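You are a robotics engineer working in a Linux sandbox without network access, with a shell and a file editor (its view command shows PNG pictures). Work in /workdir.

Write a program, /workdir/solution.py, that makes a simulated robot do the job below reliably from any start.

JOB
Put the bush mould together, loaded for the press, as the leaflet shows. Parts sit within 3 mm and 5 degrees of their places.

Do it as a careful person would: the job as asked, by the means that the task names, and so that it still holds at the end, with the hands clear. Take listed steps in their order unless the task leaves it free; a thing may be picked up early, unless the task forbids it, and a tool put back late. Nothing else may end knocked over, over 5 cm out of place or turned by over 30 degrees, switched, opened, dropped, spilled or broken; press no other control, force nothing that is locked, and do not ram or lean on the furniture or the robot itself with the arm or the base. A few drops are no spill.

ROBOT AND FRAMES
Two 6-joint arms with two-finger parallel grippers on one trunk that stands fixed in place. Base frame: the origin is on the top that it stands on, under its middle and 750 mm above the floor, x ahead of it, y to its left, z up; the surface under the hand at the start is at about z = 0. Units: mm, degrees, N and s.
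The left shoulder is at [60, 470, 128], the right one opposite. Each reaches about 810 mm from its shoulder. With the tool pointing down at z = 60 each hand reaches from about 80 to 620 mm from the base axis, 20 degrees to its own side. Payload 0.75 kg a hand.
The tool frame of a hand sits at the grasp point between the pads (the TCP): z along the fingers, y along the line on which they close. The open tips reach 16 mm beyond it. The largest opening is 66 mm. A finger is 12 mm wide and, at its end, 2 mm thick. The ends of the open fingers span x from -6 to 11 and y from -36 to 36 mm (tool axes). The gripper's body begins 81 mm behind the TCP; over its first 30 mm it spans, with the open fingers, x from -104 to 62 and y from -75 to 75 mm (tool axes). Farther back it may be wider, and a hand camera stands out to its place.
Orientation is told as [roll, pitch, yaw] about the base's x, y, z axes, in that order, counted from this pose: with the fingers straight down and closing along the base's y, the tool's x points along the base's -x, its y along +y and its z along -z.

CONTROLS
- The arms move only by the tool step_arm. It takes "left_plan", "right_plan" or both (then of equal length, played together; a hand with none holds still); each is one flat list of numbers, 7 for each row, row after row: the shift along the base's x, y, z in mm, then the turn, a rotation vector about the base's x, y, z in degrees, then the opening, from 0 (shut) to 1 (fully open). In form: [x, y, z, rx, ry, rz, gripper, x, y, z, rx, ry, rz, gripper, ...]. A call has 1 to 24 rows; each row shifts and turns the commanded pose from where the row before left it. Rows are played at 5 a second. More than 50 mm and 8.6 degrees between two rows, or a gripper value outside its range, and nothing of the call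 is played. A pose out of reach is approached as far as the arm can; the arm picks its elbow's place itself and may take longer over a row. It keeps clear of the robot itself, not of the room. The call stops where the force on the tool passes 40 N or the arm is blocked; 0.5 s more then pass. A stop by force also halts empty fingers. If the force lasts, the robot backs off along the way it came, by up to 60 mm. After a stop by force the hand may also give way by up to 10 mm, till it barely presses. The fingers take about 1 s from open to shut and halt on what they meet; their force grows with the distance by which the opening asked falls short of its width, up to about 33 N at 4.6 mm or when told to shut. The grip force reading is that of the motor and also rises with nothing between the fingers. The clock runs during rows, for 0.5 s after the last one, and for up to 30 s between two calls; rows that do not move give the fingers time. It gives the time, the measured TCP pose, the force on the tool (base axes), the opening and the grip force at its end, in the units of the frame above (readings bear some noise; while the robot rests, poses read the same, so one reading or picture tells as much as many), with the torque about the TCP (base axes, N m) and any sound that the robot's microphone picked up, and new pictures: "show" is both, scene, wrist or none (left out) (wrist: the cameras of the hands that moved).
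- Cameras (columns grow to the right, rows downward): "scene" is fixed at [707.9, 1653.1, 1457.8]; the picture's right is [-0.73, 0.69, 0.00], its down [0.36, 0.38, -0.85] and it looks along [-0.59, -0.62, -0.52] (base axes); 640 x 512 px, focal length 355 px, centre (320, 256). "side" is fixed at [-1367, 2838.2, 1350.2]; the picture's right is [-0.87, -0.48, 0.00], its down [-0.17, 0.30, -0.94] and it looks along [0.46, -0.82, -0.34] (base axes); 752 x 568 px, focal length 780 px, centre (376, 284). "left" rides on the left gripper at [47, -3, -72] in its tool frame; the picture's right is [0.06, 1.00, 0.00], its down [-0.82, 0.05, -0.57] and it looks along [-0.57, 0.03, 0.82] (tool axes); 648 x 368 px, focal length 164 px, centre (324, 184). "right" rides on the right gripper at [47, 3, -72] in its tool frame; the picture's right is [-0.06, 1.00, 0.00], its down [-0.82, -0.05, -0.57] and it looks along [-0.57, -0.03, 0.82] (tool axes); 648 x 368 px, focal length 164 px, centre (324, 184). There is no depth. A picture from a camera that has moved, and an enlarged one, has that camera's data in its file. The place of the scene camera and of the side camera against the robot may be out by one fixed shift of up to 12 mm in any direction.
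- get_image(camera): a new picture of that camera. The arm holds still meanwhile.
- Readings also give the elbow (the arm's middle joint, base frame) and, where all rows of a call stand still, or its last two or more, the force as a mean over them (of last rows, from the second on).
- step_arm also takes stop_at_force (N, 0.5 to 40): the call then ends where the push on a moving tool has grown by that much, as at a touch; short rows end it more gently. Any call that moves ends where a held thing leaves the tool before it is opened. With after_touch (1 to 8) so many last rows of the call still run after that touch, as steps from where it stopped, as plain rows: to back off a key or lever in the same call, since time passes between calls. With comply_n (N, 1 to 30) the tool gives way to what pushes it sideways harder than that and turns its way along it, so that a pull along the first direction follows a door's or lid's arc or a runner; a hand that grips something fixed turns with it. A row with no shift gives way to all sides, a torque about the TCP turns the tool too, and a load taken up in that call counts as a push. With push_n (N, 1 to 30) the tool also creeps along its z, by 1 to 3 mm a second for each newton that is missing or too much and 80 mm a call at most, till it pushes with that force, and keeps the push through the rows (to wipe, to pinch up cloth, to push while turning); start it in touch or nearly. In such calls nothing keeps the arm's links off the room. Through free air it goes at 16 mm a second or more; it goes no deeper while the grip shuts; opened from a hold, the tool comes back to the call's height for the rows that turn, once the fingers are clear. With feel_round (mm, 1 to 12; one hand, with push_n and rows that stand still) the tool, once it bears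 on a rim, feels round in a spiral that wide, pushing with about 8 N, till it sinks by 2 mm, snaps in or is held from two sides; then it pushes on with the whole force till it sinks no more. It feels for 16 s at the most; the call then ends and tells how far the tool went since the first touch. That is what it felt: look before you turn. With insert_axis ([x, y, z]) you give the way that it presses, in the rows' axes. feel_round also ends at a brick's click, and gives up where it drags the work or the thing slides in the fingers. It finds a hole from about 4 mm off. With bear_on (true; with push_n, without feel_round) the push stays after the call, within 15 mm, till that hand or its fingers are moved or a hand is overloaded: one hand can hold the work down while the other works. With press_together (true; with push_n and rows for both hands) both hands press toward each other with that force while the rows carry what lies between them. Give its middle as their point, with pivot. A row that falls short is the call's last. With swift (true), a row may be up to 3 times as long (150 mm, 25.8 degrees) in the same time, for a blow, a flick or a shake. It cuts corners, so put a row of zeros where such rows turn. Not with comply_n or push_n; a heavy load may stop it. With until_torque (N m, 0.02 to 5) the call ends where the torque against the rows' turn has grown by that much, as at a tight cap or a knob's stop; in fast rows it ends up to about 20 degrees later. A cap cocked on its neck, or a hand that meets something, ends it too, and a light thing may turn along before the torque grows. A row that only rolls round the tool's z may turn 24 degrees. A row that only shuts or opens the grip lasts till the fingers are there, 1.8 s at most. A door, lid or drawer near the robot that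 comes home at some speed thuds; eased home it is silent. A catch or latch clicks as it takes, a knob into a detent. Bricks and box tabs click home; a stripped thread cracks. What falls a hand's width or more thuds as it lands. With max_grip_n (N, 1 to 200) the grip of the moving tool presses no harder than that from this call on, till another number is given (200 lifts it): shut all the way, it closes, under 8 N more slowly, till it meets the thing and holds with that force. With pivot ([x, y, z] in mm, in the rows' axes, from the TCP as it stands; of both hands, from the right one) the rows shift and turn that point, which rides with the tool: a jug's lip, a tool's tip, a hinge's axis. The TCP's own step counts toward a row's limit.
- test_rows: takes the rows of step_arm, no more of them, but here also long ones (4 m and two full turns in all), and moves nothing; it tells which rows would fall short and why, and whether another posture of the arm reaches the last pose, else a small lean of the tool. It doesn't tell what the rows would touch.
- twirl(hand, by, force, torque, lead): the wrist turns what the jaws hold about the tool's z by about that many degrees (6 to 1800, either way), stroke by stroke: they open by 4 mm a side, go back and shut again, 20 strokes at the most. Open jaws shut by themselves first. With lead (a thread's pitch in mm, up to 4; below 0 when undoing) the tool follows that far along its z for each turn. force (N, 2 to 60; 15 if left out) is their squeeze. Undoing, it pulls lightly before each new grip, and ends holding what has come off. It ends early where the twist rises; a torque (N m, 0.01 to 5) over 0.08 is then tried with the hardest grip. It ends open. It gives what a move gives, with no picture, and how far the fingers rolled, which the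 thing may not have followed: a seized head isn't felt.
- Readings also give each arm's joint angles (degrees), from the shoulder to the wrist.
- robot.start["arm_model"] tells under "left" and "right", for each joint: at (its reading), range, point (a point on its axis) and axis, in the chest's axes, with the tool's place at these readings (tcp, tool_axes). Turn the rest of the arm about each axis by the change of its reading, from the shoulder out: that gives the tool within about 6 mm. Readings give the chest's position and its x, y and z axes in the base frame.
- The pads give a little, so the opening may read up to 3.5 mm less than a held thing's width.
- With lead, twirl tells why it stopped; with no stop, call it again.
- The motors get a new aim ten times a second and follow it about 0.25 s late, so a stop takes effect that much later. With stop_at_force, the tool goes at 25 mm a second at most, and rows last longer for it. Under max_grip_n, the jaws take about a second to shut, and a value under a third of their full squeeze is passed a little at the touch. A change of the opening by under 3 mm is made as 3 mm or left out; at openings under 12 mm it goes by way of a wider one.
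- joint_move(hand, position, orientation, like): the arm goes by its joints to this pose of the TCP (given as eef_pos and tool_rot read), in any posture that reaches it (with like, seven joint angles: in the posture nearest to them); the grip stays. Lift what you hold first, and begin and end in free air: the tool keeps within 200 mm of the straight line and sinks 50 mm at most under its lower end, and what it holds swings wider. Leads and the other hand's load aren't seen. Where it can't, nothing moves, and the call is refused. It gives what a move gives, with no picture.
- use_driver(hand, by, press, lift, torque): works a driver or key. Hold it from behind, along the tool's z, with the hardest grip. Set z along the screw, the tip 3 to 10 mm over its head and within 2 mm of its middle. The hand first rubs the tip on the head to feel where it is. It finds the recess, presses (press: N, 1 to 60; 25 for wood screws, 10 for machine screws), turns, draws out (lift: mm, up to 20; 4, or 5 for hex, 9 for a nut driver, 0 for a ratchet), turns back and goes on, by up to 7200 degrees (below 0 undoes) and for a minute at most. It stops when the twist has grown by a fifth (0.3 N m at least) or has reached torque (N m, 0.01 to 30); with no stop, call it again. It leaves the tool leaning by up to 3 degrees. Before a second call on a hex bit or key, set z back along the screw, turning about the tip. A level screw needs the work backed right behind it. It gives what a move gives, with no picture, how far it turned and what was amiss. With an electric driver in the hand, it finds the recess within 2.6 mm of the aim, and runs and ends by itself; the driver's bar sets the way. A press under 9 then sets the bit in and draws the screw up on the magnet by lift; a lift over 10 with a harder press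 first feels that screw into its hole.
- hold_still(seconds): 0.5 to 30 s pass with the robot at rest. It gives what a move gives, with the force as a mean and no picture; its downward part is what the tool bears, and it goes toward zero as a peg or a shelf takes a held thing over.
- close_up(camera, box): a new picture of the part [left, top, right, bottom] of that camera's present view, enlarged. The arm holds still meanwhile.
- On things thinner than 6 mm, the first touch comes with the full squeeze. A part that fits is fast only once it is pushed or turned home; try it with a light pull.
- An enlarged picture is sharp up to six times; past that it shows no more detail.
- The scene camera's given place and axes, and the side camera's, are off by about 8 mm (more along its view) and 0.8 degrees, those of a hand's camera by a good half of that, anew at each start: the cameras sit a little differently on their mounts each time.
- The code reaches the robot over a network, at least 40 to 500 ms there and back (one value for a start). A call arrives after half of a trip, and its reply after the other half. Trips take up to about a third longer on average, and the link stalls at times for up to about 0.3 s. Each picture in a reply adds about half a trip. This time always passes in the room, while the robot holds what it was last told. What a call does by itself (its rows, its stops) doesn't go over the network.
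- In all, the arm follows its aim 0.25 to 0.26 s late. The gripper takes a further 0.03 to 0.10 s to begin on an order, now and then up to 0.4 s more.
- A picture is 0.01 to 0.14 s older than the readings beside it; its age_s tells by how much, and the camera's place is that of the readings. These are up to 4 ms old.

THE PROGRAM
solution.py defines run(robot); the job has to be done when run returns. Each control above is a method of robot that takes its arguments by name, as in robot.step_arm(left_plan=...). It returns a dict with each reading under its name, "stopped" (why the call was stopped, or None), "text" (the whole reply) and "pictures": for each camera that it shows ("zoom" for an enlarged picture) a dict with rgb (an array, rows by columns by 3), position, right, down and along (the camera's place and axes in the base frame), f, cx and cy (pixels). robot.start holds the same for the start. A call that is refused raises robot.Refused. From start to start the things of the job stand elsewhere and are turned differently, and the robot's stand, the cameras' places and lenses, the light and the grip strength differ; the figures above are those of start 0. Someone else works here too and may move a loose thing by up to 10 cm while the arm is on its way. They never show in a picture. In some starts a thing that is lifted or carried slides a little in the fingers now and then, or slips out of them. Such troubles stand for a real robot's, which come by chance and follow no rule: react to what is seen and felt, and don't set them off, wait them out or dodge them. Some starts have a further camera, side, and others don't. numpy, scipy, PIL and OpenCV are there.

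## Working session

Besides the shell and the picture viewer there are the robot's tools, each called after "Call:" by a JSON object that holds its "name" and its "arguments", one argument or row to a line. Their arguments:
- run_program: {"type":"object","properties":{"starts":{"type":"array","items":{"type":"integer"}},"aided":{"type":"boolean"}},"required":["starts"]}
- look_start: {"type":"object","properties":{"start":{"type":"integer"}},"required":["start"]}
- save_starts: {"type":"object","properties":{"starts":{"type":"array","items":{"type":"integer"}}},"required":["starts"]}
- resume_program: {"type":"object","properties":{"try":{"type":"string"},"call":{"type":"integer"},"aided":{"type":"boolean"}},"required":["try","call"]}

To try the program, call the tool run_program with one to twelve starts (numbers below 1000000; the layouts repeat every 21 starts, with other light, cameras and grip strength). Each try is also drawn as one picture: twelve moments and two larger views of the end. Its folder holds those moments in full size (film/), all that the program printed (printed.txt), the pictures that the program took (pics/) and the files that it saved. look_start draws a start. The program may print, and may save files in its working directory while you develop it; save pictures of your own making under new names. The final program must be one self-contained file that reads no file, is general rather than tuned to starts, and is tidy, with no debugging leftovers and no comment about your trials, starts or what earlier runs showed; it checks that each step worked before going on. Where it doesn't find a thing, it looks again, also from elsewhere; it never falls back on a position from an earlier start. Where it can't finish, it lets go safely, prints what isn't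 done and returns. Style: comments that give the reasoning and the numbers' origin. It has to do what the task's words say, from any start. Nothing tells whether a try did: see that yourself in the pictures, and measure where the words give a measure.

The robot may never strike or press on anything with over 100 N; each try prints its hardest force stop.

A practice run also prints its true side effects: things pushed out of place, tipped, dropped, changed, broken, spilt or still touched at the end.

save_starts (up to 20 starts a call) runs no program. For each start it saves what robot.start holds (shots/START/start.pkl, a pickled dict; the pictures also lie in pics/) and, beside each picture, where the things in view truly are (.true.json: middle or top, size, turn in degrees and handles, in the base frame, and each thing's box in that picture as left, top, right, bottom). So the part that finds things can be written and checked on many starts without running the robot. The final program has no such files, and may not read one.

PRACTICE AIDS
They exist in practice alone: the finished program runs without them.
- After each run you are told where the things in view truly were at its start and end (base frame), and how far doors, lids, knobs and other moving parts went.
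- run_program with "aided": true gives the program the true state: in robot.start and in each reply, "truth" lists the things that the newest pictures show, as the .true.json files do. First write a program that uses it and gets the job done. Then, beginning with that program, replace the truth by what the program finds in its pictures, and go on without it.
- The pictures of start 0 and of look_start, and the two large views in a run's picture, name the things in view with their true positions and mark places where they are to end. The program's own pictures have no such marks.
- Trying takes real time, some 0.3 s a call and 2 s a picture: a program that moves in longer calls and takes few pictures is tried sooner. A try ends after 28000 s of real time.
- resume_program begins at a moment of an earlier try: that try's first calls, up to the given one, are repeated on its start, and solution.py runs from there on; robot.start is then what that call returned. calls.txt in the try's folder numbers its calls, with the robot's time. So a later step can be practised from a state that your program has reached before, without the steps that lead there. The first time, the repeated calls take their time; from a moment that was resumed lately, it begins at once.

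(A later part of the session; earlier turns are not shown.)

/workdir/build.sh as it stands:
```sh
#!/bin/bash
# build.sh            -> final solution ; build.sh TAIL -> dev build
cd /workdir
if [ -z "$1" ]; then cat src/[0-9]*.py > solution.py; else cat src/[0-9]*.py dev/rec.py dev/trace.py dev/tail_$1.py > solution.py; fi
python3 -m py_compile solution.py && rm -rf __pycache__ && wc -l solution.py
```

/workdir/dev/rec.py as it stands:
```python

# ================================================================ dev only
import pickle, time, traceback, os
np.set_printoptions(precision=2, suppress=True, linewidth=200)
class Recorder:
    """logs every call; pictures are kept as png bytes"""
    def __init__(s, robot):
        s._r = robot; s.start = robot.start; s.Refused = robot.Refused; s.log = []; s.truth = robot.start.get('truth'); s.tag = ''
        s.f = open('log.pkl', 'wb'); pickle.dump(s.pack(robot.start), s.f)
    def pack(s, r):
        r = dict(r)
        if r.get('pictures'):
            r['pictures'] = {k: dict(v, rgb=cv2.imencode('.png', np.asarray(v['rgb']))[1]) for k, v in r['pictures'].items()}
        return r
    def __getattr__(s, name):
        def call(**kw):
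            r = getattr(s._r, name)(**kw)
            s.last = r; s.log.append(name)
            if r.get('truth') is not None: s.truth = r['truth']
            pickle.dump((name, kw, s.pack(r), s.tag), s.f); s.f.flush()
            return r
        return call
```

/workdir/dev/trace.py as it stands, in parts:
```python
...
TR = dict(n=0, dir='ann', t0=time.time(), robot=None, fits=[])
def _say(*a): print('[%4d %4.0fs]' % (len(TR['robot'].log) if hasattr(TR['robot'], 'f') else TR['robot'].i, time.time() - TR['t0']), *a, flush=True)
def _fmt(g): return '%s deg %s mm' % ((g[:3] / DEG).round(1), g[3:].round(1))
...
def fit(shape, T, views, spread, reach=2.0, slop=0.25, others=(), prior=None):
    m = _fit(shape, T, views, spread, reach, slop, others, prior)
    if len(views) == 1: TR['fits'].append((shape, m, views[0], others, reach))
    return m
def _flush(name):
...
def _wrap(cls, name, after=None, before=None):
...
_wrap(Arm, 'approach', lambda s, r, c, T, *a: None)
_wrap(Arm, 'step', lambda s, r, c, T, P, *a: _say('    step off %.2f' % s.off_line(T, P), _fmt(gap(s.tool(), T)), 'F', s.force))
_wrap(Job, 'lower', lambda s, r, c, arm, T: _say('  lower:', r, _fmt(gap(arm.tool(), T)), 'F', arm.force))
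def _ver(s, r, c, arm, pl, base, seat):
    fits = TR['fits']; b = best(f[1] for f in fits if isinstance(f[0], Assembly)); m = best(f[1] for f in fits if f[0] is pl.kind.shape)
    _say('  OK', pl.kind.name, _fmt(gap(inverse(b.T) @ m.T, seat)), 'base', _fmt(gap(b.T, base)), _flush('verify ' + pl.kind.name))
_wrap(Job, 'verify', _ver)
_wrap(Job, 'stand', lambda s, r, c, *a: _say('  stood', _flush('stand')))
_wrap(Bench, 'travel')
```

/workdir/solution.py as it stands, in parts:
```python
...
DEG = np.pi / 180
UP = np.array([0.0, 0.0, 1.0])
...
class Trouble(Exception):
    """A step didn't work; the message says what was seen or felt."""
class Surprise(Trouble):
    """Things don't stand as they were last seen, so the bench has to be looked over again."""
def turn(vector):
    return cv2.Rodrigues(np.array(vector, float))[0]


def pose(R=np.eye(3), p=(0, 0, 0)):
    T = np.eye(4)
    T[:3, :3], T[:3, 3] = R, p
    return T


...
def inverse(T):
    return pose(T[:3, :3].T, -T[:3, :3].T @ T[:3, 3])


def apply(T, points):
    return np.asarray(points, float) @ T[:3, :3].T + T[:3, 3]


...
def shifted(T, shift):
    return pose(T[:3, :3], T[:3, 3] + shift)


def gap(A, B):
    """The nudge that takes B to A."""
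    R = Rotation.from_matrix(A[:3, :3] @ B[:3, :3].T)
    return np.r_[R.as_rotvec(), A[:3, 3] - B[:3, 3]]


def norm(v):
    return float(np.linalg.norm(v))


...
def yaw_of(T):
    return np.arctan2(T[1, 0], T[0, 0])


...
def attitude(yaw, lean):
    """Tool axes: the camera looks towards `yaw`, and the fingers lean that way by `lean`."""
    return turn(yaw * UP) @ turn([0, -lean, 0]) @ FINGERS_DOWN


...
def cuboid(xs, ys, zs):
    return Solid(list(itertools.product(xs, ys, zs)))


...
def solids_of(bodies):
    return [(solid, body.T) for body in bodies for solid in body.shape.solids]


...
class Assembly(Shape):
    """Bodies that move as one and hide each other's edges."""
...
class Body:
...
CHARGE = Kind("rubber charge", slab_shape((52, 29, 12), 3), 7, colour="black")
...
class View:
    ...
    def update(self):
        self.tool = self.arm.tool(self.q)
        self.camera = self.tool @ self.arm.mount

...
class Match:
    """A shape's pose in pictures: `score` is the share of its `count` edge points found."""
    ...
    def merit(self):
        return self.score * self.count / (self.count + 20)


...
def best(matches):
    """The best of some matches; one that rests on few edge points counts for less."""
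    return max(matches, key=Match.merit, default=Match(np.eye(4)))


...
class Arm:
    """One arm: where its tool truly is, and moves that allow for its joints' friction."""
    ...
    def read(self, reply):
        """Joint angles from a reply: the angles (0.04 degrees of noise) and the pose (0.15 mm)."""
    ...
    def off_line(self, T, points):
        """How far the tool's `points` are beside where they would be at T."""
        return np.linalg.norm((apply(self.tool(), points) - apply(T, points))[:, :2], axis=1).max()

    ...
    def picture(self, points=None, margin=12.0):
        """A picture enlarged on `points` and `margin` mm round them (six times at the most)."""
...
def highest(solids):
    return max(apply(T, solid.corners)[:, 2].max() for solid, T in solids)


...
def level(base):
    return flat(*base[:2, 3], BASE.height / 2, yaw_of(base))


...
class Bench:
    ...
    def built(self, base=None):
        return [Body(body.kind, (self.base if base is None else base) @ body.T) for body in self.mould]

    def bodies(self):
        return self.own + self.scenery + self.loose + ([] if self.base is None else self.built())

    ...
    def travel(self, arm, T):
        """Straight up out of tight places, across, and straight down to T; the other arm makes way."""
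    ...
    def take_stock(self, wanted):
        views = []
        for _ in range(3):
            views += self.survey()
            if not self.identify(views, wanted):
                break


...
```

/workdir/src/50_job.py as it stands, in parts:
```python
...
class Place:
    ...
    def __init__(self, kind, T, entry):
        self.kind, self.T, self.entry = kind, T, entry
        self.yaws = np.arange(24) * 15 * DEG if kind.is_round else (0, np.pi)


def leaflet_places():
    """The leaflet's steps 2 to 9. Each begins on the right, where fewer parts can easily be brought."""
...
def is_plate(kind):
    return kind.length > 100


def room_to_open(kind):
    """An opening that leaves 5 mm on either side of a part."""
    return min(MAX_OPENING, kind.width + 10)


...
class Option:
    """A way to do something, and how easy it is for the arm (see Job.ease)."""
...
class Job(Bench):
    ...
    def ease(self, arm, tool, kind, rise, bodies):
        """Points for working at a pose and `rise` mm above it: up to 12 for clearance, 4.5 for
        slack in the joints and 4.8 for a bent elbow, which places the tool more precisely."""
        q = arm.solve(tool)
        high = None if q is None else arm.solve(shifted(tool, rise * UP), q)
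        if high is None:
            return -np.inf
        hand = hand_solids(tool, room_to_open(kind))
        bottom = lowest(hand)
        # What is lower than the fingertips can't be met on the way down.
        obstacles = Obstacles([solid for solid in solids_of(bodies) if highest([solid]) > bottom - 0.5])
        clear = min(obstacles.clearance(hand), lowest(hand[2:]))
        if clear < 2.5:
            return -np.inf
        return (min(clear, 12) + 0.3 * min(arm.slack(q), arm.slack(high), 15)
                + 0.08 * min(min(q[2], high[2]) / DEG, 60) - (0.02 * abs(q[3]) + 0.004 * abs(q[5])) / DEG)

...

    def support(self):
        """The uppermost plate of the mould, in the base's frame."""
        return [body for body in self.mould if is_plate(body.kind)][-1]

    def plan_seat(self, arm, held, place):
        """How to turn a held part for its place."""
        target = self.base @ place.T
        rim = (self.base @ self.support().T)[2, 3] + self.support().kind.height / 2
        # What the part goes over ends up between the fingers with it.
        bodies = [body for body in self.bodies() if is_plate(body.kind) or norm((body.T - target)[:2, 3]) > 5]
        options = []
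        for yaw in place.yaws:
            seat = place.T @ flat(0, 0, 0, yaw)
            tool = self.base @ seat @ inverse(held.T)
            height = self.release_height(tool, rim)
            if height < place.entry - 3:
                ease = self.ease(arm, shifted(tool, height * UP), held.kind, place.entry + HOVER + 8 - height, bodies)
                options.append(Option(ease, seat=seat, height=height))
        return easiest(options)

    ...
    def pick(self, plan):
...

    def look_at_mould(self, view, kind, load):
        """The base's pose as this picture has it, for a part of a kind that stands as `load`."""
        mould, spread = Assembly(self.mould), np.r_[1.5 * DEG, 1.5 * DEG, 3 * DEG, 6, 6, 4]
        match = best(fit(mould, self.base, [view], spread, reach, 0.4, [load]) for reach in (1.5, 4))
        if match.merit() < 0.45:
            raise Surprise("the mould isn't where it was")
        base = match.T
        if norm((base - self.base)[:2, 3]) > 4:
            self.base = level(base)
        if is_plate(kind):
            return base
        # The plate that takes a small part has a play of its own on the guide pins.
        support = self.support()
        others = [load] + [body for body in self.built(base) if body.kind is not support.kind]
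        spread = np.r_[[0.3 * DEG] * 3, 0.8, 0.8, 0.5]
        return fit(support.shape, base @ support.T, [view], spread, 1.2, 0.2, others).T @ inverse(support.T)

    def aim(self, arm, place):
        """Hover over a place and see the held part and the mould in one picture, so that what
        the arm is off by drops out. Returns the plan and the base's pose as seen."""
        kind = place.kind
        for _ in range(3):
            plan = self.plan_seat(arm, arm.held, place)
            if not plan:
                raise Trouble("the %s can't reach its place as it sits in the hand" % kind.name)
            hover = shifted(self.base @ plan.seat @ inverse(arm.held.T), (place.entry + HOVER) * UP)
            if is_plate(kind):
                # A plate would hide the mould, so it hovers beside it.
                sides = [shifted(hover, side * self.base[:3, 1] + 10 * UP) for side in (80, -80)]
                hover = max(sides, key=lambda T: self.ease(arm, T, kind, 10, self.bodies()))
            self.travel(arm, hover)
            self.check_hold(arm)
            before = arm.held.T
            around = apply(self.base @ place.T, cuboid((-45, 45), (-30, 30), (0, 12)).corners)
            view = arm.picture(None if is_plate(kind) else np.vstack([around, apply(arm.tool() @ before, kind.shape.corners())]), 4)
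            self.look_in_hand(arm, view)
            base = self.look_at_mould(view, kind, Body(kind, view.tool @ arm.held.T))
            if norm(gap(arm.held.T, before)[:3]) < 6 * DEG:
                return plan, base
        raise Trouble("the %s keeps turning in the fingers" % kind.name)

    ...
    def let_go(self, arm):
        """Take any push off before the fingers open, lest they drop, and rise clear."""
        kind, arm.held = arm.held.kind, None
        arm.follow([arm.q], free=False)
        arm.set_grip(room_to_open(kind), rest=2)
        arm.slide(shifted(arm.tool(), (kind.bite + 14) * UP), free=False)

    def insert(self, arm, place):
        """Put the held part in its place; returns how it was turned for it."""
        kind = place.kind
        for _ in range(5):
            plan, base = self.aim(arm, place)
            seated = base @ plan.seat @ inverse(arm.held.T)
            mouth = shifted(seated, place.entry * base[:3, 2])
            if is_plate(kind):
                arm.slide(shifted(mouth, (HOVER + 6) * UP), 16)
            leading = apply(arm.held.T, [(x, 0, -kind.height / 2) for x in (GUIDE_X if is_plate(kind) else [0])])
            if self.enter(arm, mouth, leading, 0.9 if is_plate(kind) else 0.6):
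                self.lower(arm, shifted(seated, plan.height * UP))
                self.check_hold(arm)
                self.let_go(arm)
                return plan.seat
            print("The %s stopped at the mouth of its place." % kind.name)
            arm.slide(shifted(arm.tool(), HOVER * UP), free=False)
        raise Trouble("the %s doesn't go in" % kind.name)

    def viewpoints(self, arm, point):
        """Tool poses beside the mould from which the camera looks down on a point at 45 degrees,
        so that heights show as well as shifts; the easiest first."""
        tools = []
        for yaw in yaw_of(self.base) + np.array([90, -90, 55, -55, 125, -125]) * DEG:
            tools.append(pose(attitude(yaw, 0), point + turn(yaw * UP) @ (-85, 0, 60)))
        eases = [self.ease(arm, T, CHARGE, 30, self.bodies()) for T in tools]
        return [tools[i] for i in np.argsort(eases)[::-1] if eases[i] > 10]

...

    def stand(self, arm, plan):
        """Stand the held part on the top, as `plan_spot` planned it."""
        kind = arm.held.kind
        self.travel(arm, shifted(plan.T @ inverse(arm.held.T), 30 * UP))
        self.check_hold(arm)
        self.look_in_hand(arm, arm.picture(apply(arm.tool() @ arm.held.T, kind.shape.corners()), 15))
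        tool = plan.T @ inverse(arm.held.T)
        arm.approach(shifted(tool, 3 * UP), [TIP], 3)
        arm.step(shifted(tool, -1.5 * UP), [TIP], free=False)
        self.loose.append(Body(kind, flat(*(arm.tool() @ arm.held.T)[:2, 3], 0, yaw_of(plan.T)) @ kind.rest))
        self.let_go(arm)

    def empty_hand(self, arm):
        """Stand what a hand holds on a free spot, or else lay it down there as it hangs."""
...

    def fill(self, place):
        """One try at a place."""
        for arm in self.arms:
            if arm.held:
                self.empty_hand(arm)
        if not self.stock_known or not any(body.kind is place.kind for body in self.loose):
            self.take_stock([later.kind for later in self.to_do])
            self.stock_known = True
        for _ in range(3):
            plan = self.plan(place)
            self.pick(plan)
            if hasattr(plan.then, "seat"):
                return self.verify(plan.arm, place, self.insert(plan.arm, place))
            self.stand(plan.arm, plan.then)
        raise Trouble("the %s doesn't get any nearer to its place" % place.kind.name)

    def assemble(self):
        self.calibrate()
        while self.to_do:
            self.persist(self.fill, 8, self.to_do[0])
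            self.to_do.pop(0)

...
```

```bash
cd /workdir; python3 - <<'E'
s=open('src/50_job.py').read()
def sub(old,new):
    global s
    assert s.count(old)==1,(old[:60],s.count(old)); s=s.replace(old,new)
sub('''        self.yaws = np.arange(24) * 15 * DEG if kind.is_round else (0, np.pi)

''','''        self.yaws = np.arange(24) * 15 * DEG if kind.is_round else (0, np.pi)
        self.body = None        # the part that was let go here

''')
sub('''    def support(self):
        """The uppermost plate of the mould, in the base's frame."""
        return [body for body in self.mould if is_plate(body.kind)][-1]

''','')
sub('''        rim = (self.base @ self.support().T)[2, 3] + self.support().kind.height / 2
''','''        rim = highest(solids_of([top_plate(self.built())]))
''')
sub('''def room_to_open(kind):''','''def top_plate(bodies):
    return [body for body in bodies if is_plate(body.kind)][-1]


def room_to_open(kind):''')
a=s.index('    def look_at_mould(');b=s.index('    def aim(self')
s=s[:a]+'''    def look_at_mould(self, view, members, part):
        """The base's pose as a picture of the mould's `members` has it; `part` goes on them."""
        mould, spread = Assembly(members), np.r_[1.5 * DEG, 1.5 * DEG, 3 * DEG, 6, 6, 4]
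        match = best(fit(mould, self.base, [view], spread, reach, 0.4, [part]) for reach in (1.5, 4))
        if match.merit() < 0.45:
            raise Surprise("the mould isn't where it was")
        base = match.T
        if norm((base - self.base)[:2, 3]) > 4:
            self.base = level(base)
        if is_plate(part.kind):
            return base
        # The plate that takes a small part has a play of its own on the guide pins.
        plate = top_plate(members)
        others = [part] + [Body(body.kind, base @ body.T) for body in members if body is not plate]
        spread = np.r_[[0.3 * DEG] * 3, 0.8, 0.8, 0.5]
        return fit(plate.shape, base @ plate.T, [view], spread, 1.2, 0.2, others).T @ inverse(plate.T)

'''+s[b:]
sub('self.look_at_mould(view, kind, Body(kind, view.tool @ arm.held.T))','self.look_at_mould(view, self.mould, Body(kind, view.tool @ arm.held.T))')
sub('''        """Put the held part in its place; returns how it was turned for it."""''','''        """Put the held part in its place."""''')
sub('''                self.let_go(arm)
                return plan.seat
''','''                place.body = Body(kind, plan.seat)
                self.mould.append(place.body)
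                return self.let_go(arm)
''')
a=s.index('    def viewpoints(');b=s.index('    def stand(self')
s=s[:a]+'''    def viewpoints(self, point):
        """Poses beside the mould from which a hand's camera looks down on a point at 45 degrees,
        so that heights show as well as shifts; the easiest first, and the arm that is there."""
        options = []
        for arm, yaw in itertools.product(self.arms, yaw_of(self.base) + np.array([90, -90, 55, -55, 125, -125]) * DEG):
            tool = pose(attitude(yaw, 0), point + turn(yaw * UP) @ (-85, 0, 60))
            ease = self.ease(arm, tool, CHARGE, 30, self.bodies()) + 10 * (arm is self.active)
            options.append(Option(ease, arm=arm, tool=tool))
        return sorted(filter(None, options), key=lambda option: -option.ease)

    def measure(self, arm, place):
        """How the part that was put in last sits, in the base's frame.

        The edges of a part that is home lie close to those of its seat and can draw a fit away,
        so a raised pose has to fit clearly better.
        """
        kind, seat, members = place.kind, place.body.T, self.mould[:-1]
        half = np.array([max(50, kind.length / 2), 35, kind.height / 2])
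        view = arm.picture(apply(self.base @ place.T, cuboid(*zip(-half, half)).corners), 6)
        base = self.look_at_mould(view, members, Body(kind, self.base @ seat))
        others, play = self.built(base)[:-1], 2.5 if kind is CHARGE else 0.6
        home = fit(kind.shape, base @ seat, [view], np.r_[DEG, DEG, play * DEG, play, play, 0.7], 1.5, 0.25, others)
        spread = np.r_[4 * DEG, 4 * DEG, 2 * play * DEG, 2 * play, 2 * play, 8]
        raised = best(fit(kind.shape, shifted(base @ seat, height * UP), [view], spread, 2.0, 0.25, others)
                      for height in np.arange(2, place.entry + 3, 4.0))
        match = raised if raised.merit() > home.merit() + 0.05 else home
        match.T = inverse(base) @ match.T
        return match

    def verify(self, place):
        """A part has to sit within 3 mm and 5 degrees; else, seen so twice, it counts as loose again."""
        kind = place.kind
        for option in self.viewpoints((self.base @ place.T)[:3, 3])[:2]:
            self.travel(option.arm, option.tool)
            match = self.measure(option.arm, place)
            off = gap(match.T, place.body.T)
            if match.merit() > 0.35 and norm(off[3:]) < 2.5 and norm(off[:2] if kind.is_round else off[:3]) < 4 * DEG:
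                return
        self.mould.remove(place.body)
        place.body = None
        if match.merit() < 0.35:
            raise Surprise("the %s doesn't show in its place" % kind.name)
        self.loose.append(Body(kind, self.base @ match.T))
        raise Trouble("the %s sits %.1f mm and %.1f degrees off its place" % (kind.name, norm(off[3:]), norm(off[:3]) / DEG))

'''+s[b:]
a=s.index('    def fill(');b=s.index('    def assemble(')
s=s[:a]+'''    def bring(self, place):
        for _ in range(3):
            plan = self.plan(place)
            self.pick(plan)
            if hasattr(plan.then, "seat"):
                return self.insert(plan.arm, place)
            self.stand(plan.arm, plan.then)
        raise Trouble("the %s doesn't get any nearer to its place" % place.kind.name)

    def fill(self, place):
        """One try at a place, from wherever the last one ended."""
        for arm in self.arms:
            if arm.held:
                self.empty_hand(arm)
        if not (self.stock_known and (place.body or any(body.kind is place.kind for body in self.loose))):
            self.take_stock([later.kind for later in self.to_do if not later.body])
            self.stock_known = True
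        if not place.body:
            self.bring(place)
        self.verify(place)

'''+s[b:]
sub("+ 0.08 * min(min(q[2], high[2]) / DEG, 60)","+ 0.12 * min(min(q[2], high[2]) / DEG - 20, 40)")
open('src/50_job.py','w').write(s)

t=open('dev/trace.py').read()
a=t.index('def _ver(');b=t.index("_wrap(Job, 'stand'")
t=t[:a]+'''def _meas(s, m, c, arm, pl):
    ms = [f[1] for f in TR['fits'] if f[0] is pl.kind.shape]
    _say('  SITS', pl.kind.name, _fmt(gap(m.T, pl.body.T)), 'home %.2f raised %.2f' % (ms[0].merit(), best(ms[1:]).merit()))
    TR['fits'] = [f for f in TR['fits'] if f[0] is not pl.kind.shape] + [(pl.kind.shape, Match(TR['base'] @ m.T, m.score, m.count)) + f[2:] for f in TR['fits'] if f[1] is m]
    _say('      ', _flush('verify ' + pl.kind.name))
_wrap(Job, 'measure', _meas)
_wrap(Job, 'verify')
_wrap(Job, 'look_at_mould', lambda s, r, *a: TR.update(base=r))
_wrap(Job, 'enter', lambda s, r, c, arm, T, *a: _say('  enter:', r))
'''+t[b:]
t=t.replace("""_wrap(Arm, 'step', lambda s, r, c, T, P, *a: _say('    step off %.2f' % s.off_line(T, P), _fmt(gap(s.tool(), T)), 'F', s.force))""",
"""_wrap(Arm, 'step', lambda s, r, c, T, P, *a: _say('    step off %.2f z %.1f' % (s.off_line(T, P), s.tool()[2, 3]), _fmt(gap(s.tool(), T)), 'F', s.force, a[1:] or ''))
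_wrap(Arm, 'slide', lambda s, r, c, T, *a: _say('    slide z %.1f' % s.tool()[2, 3], _fmt(gap(s.tool(), T)), 'F', s.force, a[2:]) if len(a) > 2 else None)""")
t+='''
KINDS = {k.name: k for k in list(globals().values()) if isinstance(k, Kind)}
def _pack(b): return None if b is None else (b.kind.name, b.T)
def _unpack(b): return None if b is None else Body(KINDS[b[0]], b[1])
def dump_state(s):
    arms = [{k: _pack(v) if k == 'held' else v for k, v in a.__dict__.items() if k != 'robot'} for a in s.arms]
    return dict(arms=arms, base=s.base, floor=s.floor, surveys=s.surveys, stock_known=s.stock_known, left=len(s.to_do), placed=s.to_do[0].body is not None,
                active=s.active and s.active.name, **{k: [_pack(b) for b in getattr(s, k)] for k in ('own', 'mould', 'scenery', 'loose')})
def load_state(robot, d):
    s = Job.__new__(Job); s.robot = robot; s.arms = []
    for a in d['arms']:
        arm = Arm.__new__(Arm); arm.__dict__.update(a, robot=robot, held=_unpack(a['held'])); s.arms.append(arm)
    for k in ('base', 'floor', 'surveys', 'stock_known'): setattr(s, k, d[k])
    for k in ('own', 'mould', 'scenery', 'loose'): setattr(s, k, [_unpack(b) for b in d[k]])
    s.to_do = leaflet_places()[-d['left']:]; s.active = next((a for a in s.arms if a.name == d['active']), None)
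    if d['placed']: s.to_do[0].body = s.mould[-1]
    return s
def _save(s, pl):
    if hasattr(TR['robot'], 'f'):
        os.makedirs('states', exist_ok=True); pickle.dump(dump_state(s), open('states/%04d.pkl' % len(TR['robot'].log), 'wb'))
_wrap(Job, 'fill', None, _save)
'''
open('dev/trace.py','w').write(t)
E
cat > dev/tail_resume.py <<'E'
def run(robot):
    robot = TR['robot'] = Recorder(robot); TR['t0'] = time.time()
    import base64
    state = pickle.loads(base64.b64decode(STATE))
    job = load_state(robot, state)
    Job.__new__ = lambda cls, *a: job
    Job.__init__ = lambda s, r: None
    Job.calibrate = lambda s: None
    try: _run(robot)
    except Exception: traceback.print_exc(); print(traceback.format_exc())
    _say('end')
E
cat > resume.sh <<'E'
#!/bin/bash
# resume.sh RUN CALL [TAIL] : dev build that goes on from a saved state
cd /workdir
(cat src/[0-9]*.py dev/rec.py dev/trace.py; echo "_run = run"; echo "STATE = '$(base64 -w0 runs/$1/states/$(printf %04d $2).pkl)'"; cat dev/tail_${3:-resume}.py) > solution.py
python3 -m py_compile solution.py && rm -rf __pycache__ && wc -l solution.py
E
chmod +x resume.sh; ./build.sh job; cat dev/t7.py; head -5 runs/012_start0/calls.txt
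```

```text
1815 solution.py
# planning check on the truth layouts
from offline import *
import json
K={k.name:k for k in(BASE,GUIDE_PIN,CORE_PIN,TUBE,SHELL,CAVITY_PLATE,POT_PLATE,PLUNGER_PLATE,CHARGE)}
def job_of(s):
    start=pickle.load(open(f'/workdir/shots/{s}/start.pkl','rb'));j=Job(FakeRobot(start));th={}
    for f in glob.glob(f'/workdir/shots/{s}/pics/*.true.json'):
        for t in json.load(open(f))['things']: th[(t['name'],tuple(t['centre']))]=t
    for t in th.values():
        if t['name'] not in K: continue
        T=flat(*t['centre'],t['yaw']*DEG)
        if t['name']=='mould base': j.base=level(facing(T,flat(0,0,0,-np.pi/2)))
        else: j.loose.append(Body(K[t['name']],T))
    g=[b for b in j.loose if b.kind is GUIDE_PIN]
    if len(g)==2:
        m=(g[0].T[:2,3]+g[1].T[:2,3])/2;d=g[0].T[:2,3]-g[1].T[:2,3];j.scenery.append(Body(BLOCK,flat(*m,10,np.arctan2(d[1],d[0]))))
    j.floor=32
    return j
if __name__=='__main__':
  for s in sys.argv[1:]:
    j=job_of(int(s));out=[];t00=time.time()
    if j.base is None: print(s,'no base');continue
    for pl in j.to_do:
        if not any(b.kind is pl.kind for b in j.loose): j.mould.append(Body(pl.kind,pl.T));continue
        for _ in range(3):
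            try: p=j.plan(pl)
            except Trouble as e:
                out.append('!! %s %s'%(pl.kind.name,[b.T[:2,3].round().tolist()+[round(yaw_of(b.T)/DEG)] for b in j.loose if b.kind is pl.kind]));j.mould.append(Body(pl.kind,pl.T));break
            j.loose.remove(p.body);direct=hasattr(p.then,'seat')
            if not direct or p.ease<16: out.append('%s %s %.0f/%.0f lean %d %s %s'%(pl.kind.name,p.arm.name[0],p.ease,p.then.ease,round(p.lean/DEG),p.body.T[:2,3].round(),'' if direct else 'RELAY'))
            if direct: j.mould.append(Body(pl.kind,p.then.seat));break
            j.loose.append(Body(pl.kind,p.then.T))
    print(s,'%.0fs'%(time.time()-t00),j.base[:2,3],' | '.join(out),flush=True)
1 0.9 s joint_move
2 4.6 s step_arm
3 5.5 s joint_move
4 8.4 s step_arm
5 12.1 s step_arm
```

Call:
{"name": "run_program", "arguments": {
  "starts": [0,5,7,12],
  "aided": true
}}

```text
start 0: the program ran to its end; ended at 1067 s after 608 calls; force stops 0; side effects: none; picture: runs/015_start0/film.png
truly, at the start (base frame, mm): mould base middle [268.0, -50.0, 12.0], turned -80.0 degrees; guide pin middle [410.0, 88.0, 50.0], turned -94.0 degrees; guide pin middle [396.0, -119.0, 50.0], turned -94.0 degrees; core pin middle [470.0, -133.0, 20.0], turned -92.0 degrees; inner tube middle [340.0, 299.0, 12.0], turned -71.0 degrees; outer shell middle [485.0, 271.0, 12.0], turned -179.0 degrees; inner tube middle [297.0, 267.0, 12.0], turned -11.0 degrees; outer shell middle [276.0, 205.0, 12.0], turned 104.0 degrees; core pin middle [139.0, -224.0, 20.0], turned 111.0 degrees; inner tube middle [245.0, 309.0, 12.0], turned 106.0 degrees; outer shell middle [151.0, 333.0, 12.0], turned 77.0 degrees; cavity plate middle [136.0, -80.0, 12.0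], turned -77.0 degrees; pot plate middle [337.0, -285.0, 10.0], turned -90.0 degrees; rubber charge middle [354.0, 251.0, 6.0], turned 177.0 degrees; rubber charge middle [366.0, 162.0, 6.0], turned -98.0 degrees; plunger plate middle [439.0, -367.0, 11.0], turned 101.0 degrees
truly, at the end (base frame, mm): mould base middle [268.0, -50.0, 12.0], turned -80.0 degrees; guide pin middle [252.0, 34.0, 51.0], turned -113.0 degrees; guide pin middle [283.0, -135.0, 51.0], turned -91.0 degrees; inner tube middle [259.0, -3.0, 36.0], turned -93.0 degrees; outer shell middle [276.0, -97.0, 36.0], turned 144.0 degrees; core pin middle [259.0, -3.0, 27.0], turned 123.0 degrees; inner tube middle [268.0, -49.0, 36.0], turned -48.0 degrees; outer shell middle [268.0, -50.0, 36.0], turned -41.0 degrees; inner tube middle [276.0, -97.0, 36.0], turned 70.0 degrees; outer shell middle [260.0, -5.0, 36.0], turned 55.0 degrees; cavity plate middle [268.0, -51.0, 36.0], turned -80.0 degrees; pot plate middle [267.0, -51.0, 58.0], turned -80.0 degrees; rubber charge middle [354.0, 251.0, 6.0], turned 151.0 degrees; rubber charge middle [366.0, 162.0, 6.0], turned -98.0 degrees; plunger plate middle [439.0, -367.0, 11.0], turned 101.0 degrees; set button middle [235.0, 357.0, 6.0], turned -40.0 degrees
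m F [-0.1 -0.6  2.6] 
[ 574 1125s]     step off 0.67 z 33.4 [-0.   0.1  0. ] deg [ 0.5 -0.5 -0.2] mm F [-0.2 -0.1  2.2] 
[ 576 1127s]     step off 0.56 z 22.6 [-0.   0.2  0. ] deg [-0.3  0.5  0.2] mm F [-0.2 -0.6  2.2] 
[ 577 1128s]   picked: opening 27.4 off [0.  0.  0.1] deg [-0.4 -0.  -0.8] mm
[ 577 1128s]   ! aim the rubber charge can't reach its place as it sits in the hand 
[ 577 1128s]   ! fill the rubber charge can't reach its place as it sits in the hand 
Trying again: the rubber charge can't reach its place as it sits in the hand.
[ 579 1133s]   in hand [ 0.2 -2.2  0.2] deg [-0.7  0.3  1.9] mm
[ 581 1136s]     step off 0.75 z 27.7 [ 0.2 -0.1 -0.1] deg [-0.7  0.4 -0.4] mm F [ 0.7 -1.5  2.5] 
[ 582 1137s]     step off 0.77 z 25.4 [ 0.3 -0.  -0.1] deg [-0.6  0.4  0.3] mm F [0.1 0.  2.6] 
[ 583 1138s]     step off 2.07 z 22.5 [-0.1 -0.4 -0. ] deg [ 1.3 -1.4  1.9] mm F [-0.6  1.2  7.2] 
[ 586 1142s]   stood #53 merits 0.68/73
[ 586 1142s] PLAN rubber charge 27.0 left from [356. 249.] ease 19.7/19.2 lean 10 
[ 588 1144s]   look [-0.1 -0.1  0.4] deg [-1.   0.2  1.3] mm #54 merits 0.82/98
[ 590 1146s]     step off 0.58 z 35.3 [-0.1 -0.2 -0.2] deg [-0.6 -0.3 -1.4] mm F [0.2 0.5 2. ] 
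[ 591 1147s]     step off 0.35 z 32.9 [ 0.  -0.1 -0.3] deg [-0.3 -0.2 -0.7] mm F [-0.5 -0.5  1.5] 
[ 593 1148s]     step off 1.45 z 23.8 [-0.4  0.2  0.1] deg [1.5 0.2 1.3] mm F [-0.5  0.3  1.8] 
[ 594 1148s]     step off 1.23 z 21.6 [-0.4  0.3  0.1] deg [-0.1  1.3 -0.9] mm F [0.7 0.7 2.2] 
[ 595 1149s]     step off 1.53 z 20.4 [-0.7  0.7 -0.5] deg [-1.3  0.  -2.1] mm F [-2.   0.5  2.3] 
[ 596 1150s]     step off 0.39 z 20.2 [-0.6  0.3  0. ] deg [ 0.2  0.5 -2.3] mm F [-0.7  1.5  2.5] 
[ 597 1151s]   picked: opening 27.4 off [-0.8  0.2  0.2] deg [ 0.4  0.  -2.2] mm
[ 597 1151s]   ! aim the rubber charge can't reach its place as it sits in the hand 
[ 597 1151s]   ! fill the rubber charge can't reach its place as it sits in the hand 
Stopping, as the rubber charge can't reach its place as it sits in the hand. Not in the mould: rubber charge, rubber charge, plunger plate.
[ 599 1155s]   in hand [ 0.2 -2.2  0.2] deg [-0.7  0.3  1.8] mm
[ 601 1158s]     step off 0.18 z 26.5 [ 0.7 -0.2  0.1] deg [-0.2 -0.1 -0.3] mm F [ 0.1 -0.7  2.3] 
[ 602 1159s]     step off 0.77 z 23.3 [ 0.6 -0.3 -0.3] deg [ 0.4 -0.7 -0.5] mm F [0.4 0.1 3.2] 
[ 603 1160s]     step off 0.55 z 21.2 [ 0.5 -0.4 -0. ] deg [ 0.3 -0.5  1.9] mm F [-1.1  0.5  8. ] 
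[ 606 1164s]   stood #55 merits 0.68/71
[ 608 1167s] end

start 5: the program ran to its end; ended at 432 s after 216 calls; force stops 0; side effects: none; picture: runs/015_start5/film.png
truly, at the start (base frame, mm): mould base middle [253.0, 15.0, 12.0], turned -80.0 degrees; guide pin middle [401.0, 129.0, 50.0], turned -98.0 degrees; guide pin middle [374.0, -78.0, 50.0], turned -98.0 degrees; core pin middle [138.0, 38.0, 20.0], turned -85.0 degrees; inner tube middle [247.0, 179.0, 12.0], turned -112.0 degrees; outer shell middle [92.0, 253.0, 12.0], turned -21.0 degrees; core pin middle [316.0, 209.0, 20.0], turned 167.0 degrees; inner tube middle [294.0, 354.0, 12.0], turned 122.0 degrees; outer shell middle [402.0, 247.0, 12.0], turned -98.0 degrees; core pin middle [513.0, -276.0, 20.0], turned -139.0 degrees; inner tube middle [272.0, 223.0, 12.0], turned -98.0 degrees; outer shell middle [259.0, 285.0, 12.0], turned 79.0 degrees; cavity plate middle [98.0, -190.0, 12.0], turned -107.0 degrees; pot plate middle [239.0, -270.0, 10.0], turned -70.0 degrees; rubber charge middle [37.0, 320.0, 6.0], turned 173.0 degrees; rubber charge middle [90.0, 163.0, 6.0], turned 103.0 degrees
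truly, at the end (base frame, mm): mould base middle [253.0, 15.0, 12.0], turned -80.0 degrees; guide pin middle [239.0, 100.0, 51.0], turned -131.0 degrees; guide pin middle [267.0, -70.0, 51.0], turned -75.0 degrees; core pin middle [171.0, 55.0, 6.0], turned -67.0 degrees; inner tube middle [247.0, 179.0, 12.0], turned -112.0 degrees; outer shell middle [92.0, 253.0, 12.0], turned -21.0 degrees; core pin middle [261.0, -31.0, 27.0], turned 115.0 degrees; inner tube middle [294.0, 354.0, 12.0], turned 122.0 degrees; outer shell middle [402.0, 247.0, 12.0], turned -98.0 degrees; core pin middle [253.0, 15.0, 27.0], turned -76.0 degrees; inner tube middle [272.0, 223.0, 12.0], turned -98.0 degrees; outer shell middle [259.0, 285.0, 12.0], turned 79.0 degrees; cavity plate middle [98.0, -190.0, 12.0], turned -107.0 degrees; pot plate middle [239.0, -270.0, 10.0], turned -70.0 degrees; rubber charge middle [37.0, 320.0, 6.0], turned 173.0 degrees; rubber charge middle [90.0, 163.0, 6.0], turned 103.0 degrees
 0.   0.1 -0.1] deg [ 0.2 -0.3  2. ] mm F [0.6 0.  1.4] (np.int64(0),)
[ 205  425s]     step off 0.44 z 56.9 [ 0.2  0.  -0. ] deg [-0.4  0.  -2.8] mm F [1.1 2.7 2.6] (np.int64(4),)
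[ 205  425s]   enter: True
[ 206  426s]     slide z 48.8 [ 0.3 -0.1  0. ] deg [ 0.3 -0.1  1.5] mm F [1.  1.5 1. ] (0,)
[ 207  428s]     slide z 49.3 [-0.  0.  0.] deg [0.4 0.3 2. ] mm F [-3.8 -9.8 -0.4] (0,)
[ 208  429s]     slide z 46.2 [ 0.1 -0.1 -0.3] deg [-0.1 -0.  -1.1] mm F [-0.5 -0.3  6.8] (4,)
[ 208  429s]   lower: True [ 0.4 -0.  -0.3] deg [-0.4 -0.  -1.1] mm F [-0.5 -0.3  6.8]
[ 213  437s]   SITS core pin [-0.4  0.5 -0. ] deg [-0.1  0.1  0.5] mm home 0.64 raised 0.65
[ 213  437s]        #12 merits 0.64/56 0.64/57 0.64/103
[ 213  438s]   ! plan neither arm can bring a core pin to its place 
[ 213  438s]   ! fill neither arm can bring a core pin to its place 
Trying again: neither arm can bring a core pin to its place.
[ 213  438s]   ! plan neither arm can bring a core pin to its place 
[ 213  438s]   ! fill neither arm can bring a core pin to its place 
Trying again: neither arm can bring a core pin to its place.
[ 213  439s]   ! plan neither arm can bring a core pin to its place 
[ 213  439s]   ! fill neither arm can bring a core pin to its place 
Trying again: neither arm can bring a core pin to its place.
[ 213  439s]   ! plan neither arm can bring a core pin to its place 
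[ 213  439s]   ! fill neither arm can bring a core pin to its place 
Trying again: neither arm can bring a core pin to its place.
[ 213  440s]   ! plan neither arm can bring a core pin to its place 
[ 213  440s]   ! fill neither arm can bring a core pin to its place 
Trying again: neither arm can bring a core pin to its place.
[ 213  440s]   ! plan neither arm can bring a core pin to its place 
[ 213  440s]   ! fill neither arm can bring a core pin to its place 
Trying again: neither arm can bring a core pin to its place.
[ 213  441s]   ! plan neither arm can bring a core pin to its place 
[ 213  441s]   ! fill neither arm can bring a core pin to its place 
Trying again: neither arm can bring a core pin to its place.
[ 213  442s]   ! plan neither arm can bring a core pin to its place 
[ 213  442s]   ! fill neither arm can bring a core pin to its place 
Stopping, as neither arm can bring a core pin to its place. Not in the mould: core pin, inner tube, inner tube, inner tube, cavity plate, outer shell, outer shell, outer shell, pot plate, rubber charge, rubber charge, plunger plate.
[ 216  450s] end

start 7: the program ran to its end; ended at 320 s after 176 calls; force stops 0; side effects: none; picture: runs/015_start7/film.png
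truly, at the start (base frame, mm): mould base middle [300.0, 21.0, 12.0], turned -92.0 degrees; guide pin middle [401.0, 90.0, 50.0], turned -86.0 degrees; guide pin middle [415.0, -118.0, 50.0], turned -86.0 degrees; core pin middle [470.0, -78.0, 20.0], turned 100.0 degrees; inner tube middle [336.0, 172.0, 12.0], turned 128.0 degrees; outer shell middle [154.0, -38.0, 12.0], turned -180.0 degrees; core pin middle [581.0, -304.0, 20.0], turned 165.0 degrees; inner tube middle [426.0, 140.0, 12.0], turned 152.0 degrees; outer shell middle [193.0, 55.0, 12.0], turned -102.0 degrees; core pin middle [247.0, -125.0, 20.0], turned 105.0 degrees; inner tube middle [189.0, 144.0, 12.0], turned 111.0 degrees; outer shell middle [303.0, 244.0, 12.0], turned 76.0 degrees; cavity plate middle [65.0, -144.0, 12.0], turned -20.0 degrees; pot plate middle [310.0, -289.0, 10.0], turned -82.0 degrees; rubber charge middle [192.0, 217.0, 6.0], turned -174.0 degrees; rubber charge middle [419.0, 310.0, 6.0], turned -150.0 degrees
truly, at the end (base frame, mm): mould base middle [300.0, 21.0, 12.0], turned -92.0 degrees; guide pin middle [304.0, 107.0, 51.0], turned -84.0 degrees; guide pin middle [297.0, -65.0, 51.0], turned -73.0 degrees; core pin middle [298.0, -26.0, 27.0], turned -38.0 degrees; inner tube middle [336.0, 172.0, 12.0], turned 128.0 degrees; outer shell middle [154.0, -38.0, 12.0], turned -180.0 degrees; core pin middle [581.0, -304.0, 20.0], turned 165.0 degrees; inner tube middle [426.0, 140.0, 12.0], turned 152.0 degrees; outer shell middle [193.0, 55.0, 12.0], turned -102.0 degrees; core pin middle [300.0, 21.0, 27.0], turned 103.0 degrees; inner tube middle [189.0, 144.0, 12.0], turned 111.0 degrees; outer shell middle [303.0, 244.0, 12.0], turned 76.0 degrees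; cavity plate middle [65.0, -144.0, 12.0], turned -20.0 degrees; pot plate middle [310.0, -289.0, 10.0], turned -82.0 degrees; rubber charge middle [192.0, 217.0, 6.0], turned -174.0 degrees; rubber charge middle [419.0, 310.0, 6.0], turned -150.0 degrees
0.1 -0.2 -0.1] deg [ 0.2 -0.6 -2.5] mm F [-0.3 -0.3  1. ] 
[ 165  313s]     step off 0.39 z 64.2 [-0.  -0.1  0.2] deg [-0.2 -0.3 -2.6] mm F [-1.7 -2.5  1.8] 
[ 166  314s]     step off 0.36 z 63.6 [ 0.1 -0.1  0.2] deg [-0.3  0.2  1.9] mm F [0.2 0.2 1.8] (0,)
[ 167  316s]     step off 0.20 z 56.9 [-0.1 -0.   0.2] deg [-0.2  0.1 -4.3] mm F [1.9 4.3 2.7] (np.int64(4),)
[ 167  316s]   enter: True
[ 168  317s]     slide z 46.5 [-0.1 -0.1  0.1] deg [-0.   0.1 -1.4] mm F [3.1 5.5 6.9] (0,)
[ 168  317s]   lower: True [-0.2 -0.1  0.3] deg [-0.2  0.2 -1.4] mm F [3.1 5.5 6.9]
[ 173  323s]   SITS core pin [-1.1  0.3 -0. ] deg [-0.2  0.5  1.3] mm home 0.64 raised 0.69
[ 173  323s]        #11 merits 0.64/61 0.64/61 0.64/106
[ 173  323s]   ! plan neither arm can bring a core pin to its place 
[ 173  323s]   ! fill neither arm can bring a core pin to its place 
Trying again: neither arm can bring a core pin to its place.
[ 173  324s]   ! plan neither arm can bring a core pin to its place 
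[ 173  324s]   ! fill neither arm can bring a core pin to its place 
Trying again: neither arm can bring a core pin to its place.
[ 173  324s]   ! plan neither arm can bring a core pin to its place 
[ 173  324s]   ! fill neither arm can bring a core pin to its place 
Trying again: neither arm can bring a core pin to its place.
[ 173  324s]   ! plan neither arm can bring a core pin to its place 
[ 173  324s]   ! fill neither arm can bring a core pin to its place 
Trying again: neither arm can bring a core pin to its place.
[ 173  325s]   ! plan neither arm can bring a core pin to its place 
[ 173  325s]   ! fill neither arm can bring a core pin to its place 
Trying again: neither arm can bring a core pin to its place.
[ 173  325s]   ! plan neither arm can bring a core pin to its place 
[ 173  325s]   ! fill neither arm can bring a core pin to its place 
Trying again: neither arm can bring a core pin to its place.
[ 173  325s]   ! plan neither arm can bring a core pin to its place 
[ 173  325s]   ! fill neither arm can bring a core pin to its place 
Trying again: neither arm can bring a core pin to its place.
[ 173  326s]   ! plan neither arm can bring a core pin to its place 
[ 173  326s]   ! fill neither arm can bring a core pin to its place 
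Stopping, as neither arm can bring a core pin to its place. Not in the mould: core pin, inner tube, inner tube, inner tube, cavity plate, outer shell, outer shell, outer shell, pot plate, rubber charge, rubber charge, plunger plate.
[ 176  332s] end

start 12: the program ran to its end; ended at 1588 s after 856 calls; force stops 0; side effects: none; picture: runs/015_start12/film.png
truly, at the start (base frame, mm): mould base middle [290.0, 20.0, 12.0], turned -90.0 degrees; guide pin middle [449.0, 129.0, 50.0], turned -91.0 degrees; guide pin middle [444.0, -79.0, 50.0], turned -91.0 degrees; core pin middle [504.0, -219.0, 20.0], turned 152.0 degrees; outer shell middle [169.0, 24.0, 12.0], turned 49.0 degrees; inner tube middle [379.0, 30.0, 12.0], turned 86.0 degrees; outer shell middle [350.0, 194.0, 12.0], turned -15.0 degrees; outer shell middle [247.0, 330.0, 12.0], turned 73.0 degrees; cavity plate middle [236.0, -230.0, 12.0], turned 93.0 degrees; pot plate middle [325.0, -263.0, 10.0], turned -84.0 degrees; rubber charge middle [360.0, 276.0, 6.0], turned 172.0 degrees; rubber charge middle [511.0, 328.0, 6.0], turned 150.0 degrees; plunger plate middle [419.0, -240.0, 11.0], turned -95.0 degrees; pin block middle [446.0, 25.0, 10.0], turned -91.0 degrees; leaflet middle [603.0, 26.0, 133.0], turned -92.0 degrees; set button middle [301.0, 407.0, 6.0], turned -80.0 degrees
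truly, at the end (base frame, mm): mould base middle [322.0, -245.0, 12.0], turned -114.0 degrees; guide pin middle [286.0, -324.0, 51.0], turned -148.0 degrees; guide pin middle [356.0, -167.0, 51.0], turned -103.0 degrees; inner tube middle [322.0, -245.0, 36.0], turned 166.0 degrees; outer shell middle [302.0, -288.0, 36.0], turned 26.0 degrees; inner tube middle [341.0, -202.0, 36.0], turned 160.0 degrees; outer shell middle [341.0, -202.0, 36.0], turned -68.0 degrees; inner tube middle [303.0, -288.0, 36.0], turned 0.0 degrees; outer shell middle [321.0, -246.0, 36.0], turned -10.0 degrees; cavity plate middle [321.0, -245.0, 36.0], turned 66.0 degrees; pot plate middle [320.0, -245.0, 58.0], turned 66.0 degrees; rubber charge middle [308.0, -271.0, 58.0], turned 65.0 degrees; rubber charge middle [330.0, -224.0, 58.0], turned 65.0 degrees; plunger plate middle [424.0, -243.0, 11.0], turned -100.0 degrees; set button middle [235.0, 407.0, 6.0], turned -40.0 degrees; set button middle [301.0, 407.0, 6.0], turned -80.0 degrees
't reach its place as it sits in the hand.
[ 822 1592s]   in hand [-0.3 -2.7 -0.3] deg [-0.6 -0.2  1.8] mm
[ 824 1595s]     step off 1.47 z 24.3 [ 0.1 -0.1  0. ] deg [-0.7  1.3 -2.2] mm F [1.5 1.9 1.8] 
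[ 825 1597s]     step off 0.99 z 21.8 [-0.2 -0.5  0. ] deg [ 0.3 -0.8 -1.7] mm F [1.3 2.7 0.9] 
[ 826 1598s]     step off 1.21 z 20.7 [ 0.2 -0.4  0.2] deg [0.4 1.1 1.6] mm F [-1.2 -6.9  2.3] 
[ 829 1602s]   stood #80 merits 0.67/71
[ 829 1602s] PLAN rubber charge -27.0 right from [180.   1.] ease 21.2/21.1 lean 0 
[ 831 1605s]   look [ 0.1 -0.  -0.2] deg [-0.7 -0.6  0.9] mm #81 merits 0.81/94
[ 833 1608s]     step off 0.41 z 35.1 [-0.1  0.1 -0.2] deg [ 0.4 -0.1  0.1] mm F [-1.   1.   2.1] 
[ 834 1609s]     step off 1.39 z 31.7 [-0.1  0.1  0.1] deg [ 0.2 -1.4 -0.2] mm F [0.7 0.5 2. ] 
[ 836 1611s]     step off 0.55 z 21.6 [0.  0.1 0.2] deg [0.1 0.5 0.8] mm F [0.2 0.4 2.4] 
[ 837 1612s]   picked: opening 27.4 off [-0.1  0.2  0.1] deg [0.7 0.  0.4] mm
[ 839 1620s]   in hand [-0.5 -3.1 -0.4] deg [-0.5 -0.1  1.7] mm
[ 839 1620s]   aim: base [ 1.1 -1.9  0.1] deg [ 0.6  0.5 -0.6] mm #82 merits 0.64/69 0.65/180 0.70/88 [ 44.   8. 106.  -3.  67. -26.]
[ 841 1624s]     step off 0.63 z 95.8 [-0.2  0.1  0.1] deg [0.5 0.5 0.1] mm F [0.9 1.3 1.9] 
[ 842 1626s]     step off 0.67 z 92.4 [-0.2  0.2  0.1] deg [-0.6 -0.2 -0.3] mm F [0.5 0.4 1.9] 
[ 843 1627s]     step off 0.23 z 91.1 [ 0.  -0.   0.1] deg [-0.2  0.1 -1.6] mm F [0.7 1.1 2.5] 
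[ 844 1629s]     step off 0.66 z 89.1 [ 0.1 -0.1 -0. ] deg [-0.7 -0.2  1.4] mm F [1.  0.4 2.3] (0,)
[ 845 1630s]     step off 0.40 z 88.8 [ 0.2 -0.2 -0. ] deg [-0.5 -0.   2.1] mm F [-0.5  0.7  2.2] (np.int64(0),)
[ 846 1633s]     step off 1.55 z 83.5 [-0.5 -0.  -0.1] deg [-0.7 -1.2 -2.8] mm F [-0.8 -1.4  0.3] (np.int64(4),)
[ 846 1633s]   enter: True
[ 846 1633s]   lower: True [-0.5 -0.  -0.1] deg [-1.2 -1.4 -3.2] mm F [-0.8 -1.4  0.3]
[ 851 1662s]   SITS rubber charge [-3.6  0.5  0.5] deg [ 4.7 -4.1 11.7] mm home 0.20 raised 0.64
[ 851 1662s]        #83 merits 0.70/302 0.79/209 0.64/98
[ 853 1665s]   SITS rubber charge [-0.   0.1 -0.4] deg [ 3.  -1.2 -0.1] mm home 0.58 raised 0.63
[ 853 1665s]        #84 merits 0.73/251 0.75/199 0.58/45
[ 853 1665s]   ! verify the rubber charge sits 3.2 mm and 0.4 degrees off its place 
[ 853 1665s]   ! fill the rubber charge sits 3.2 mm and 0.4 degrees off its place 
Stopping, as the rubber charge sits 3.2 mm and 0.4 degrees off its place. Not in the mould: rubber charge, plunger plate.
[ 856 1670s] end
```

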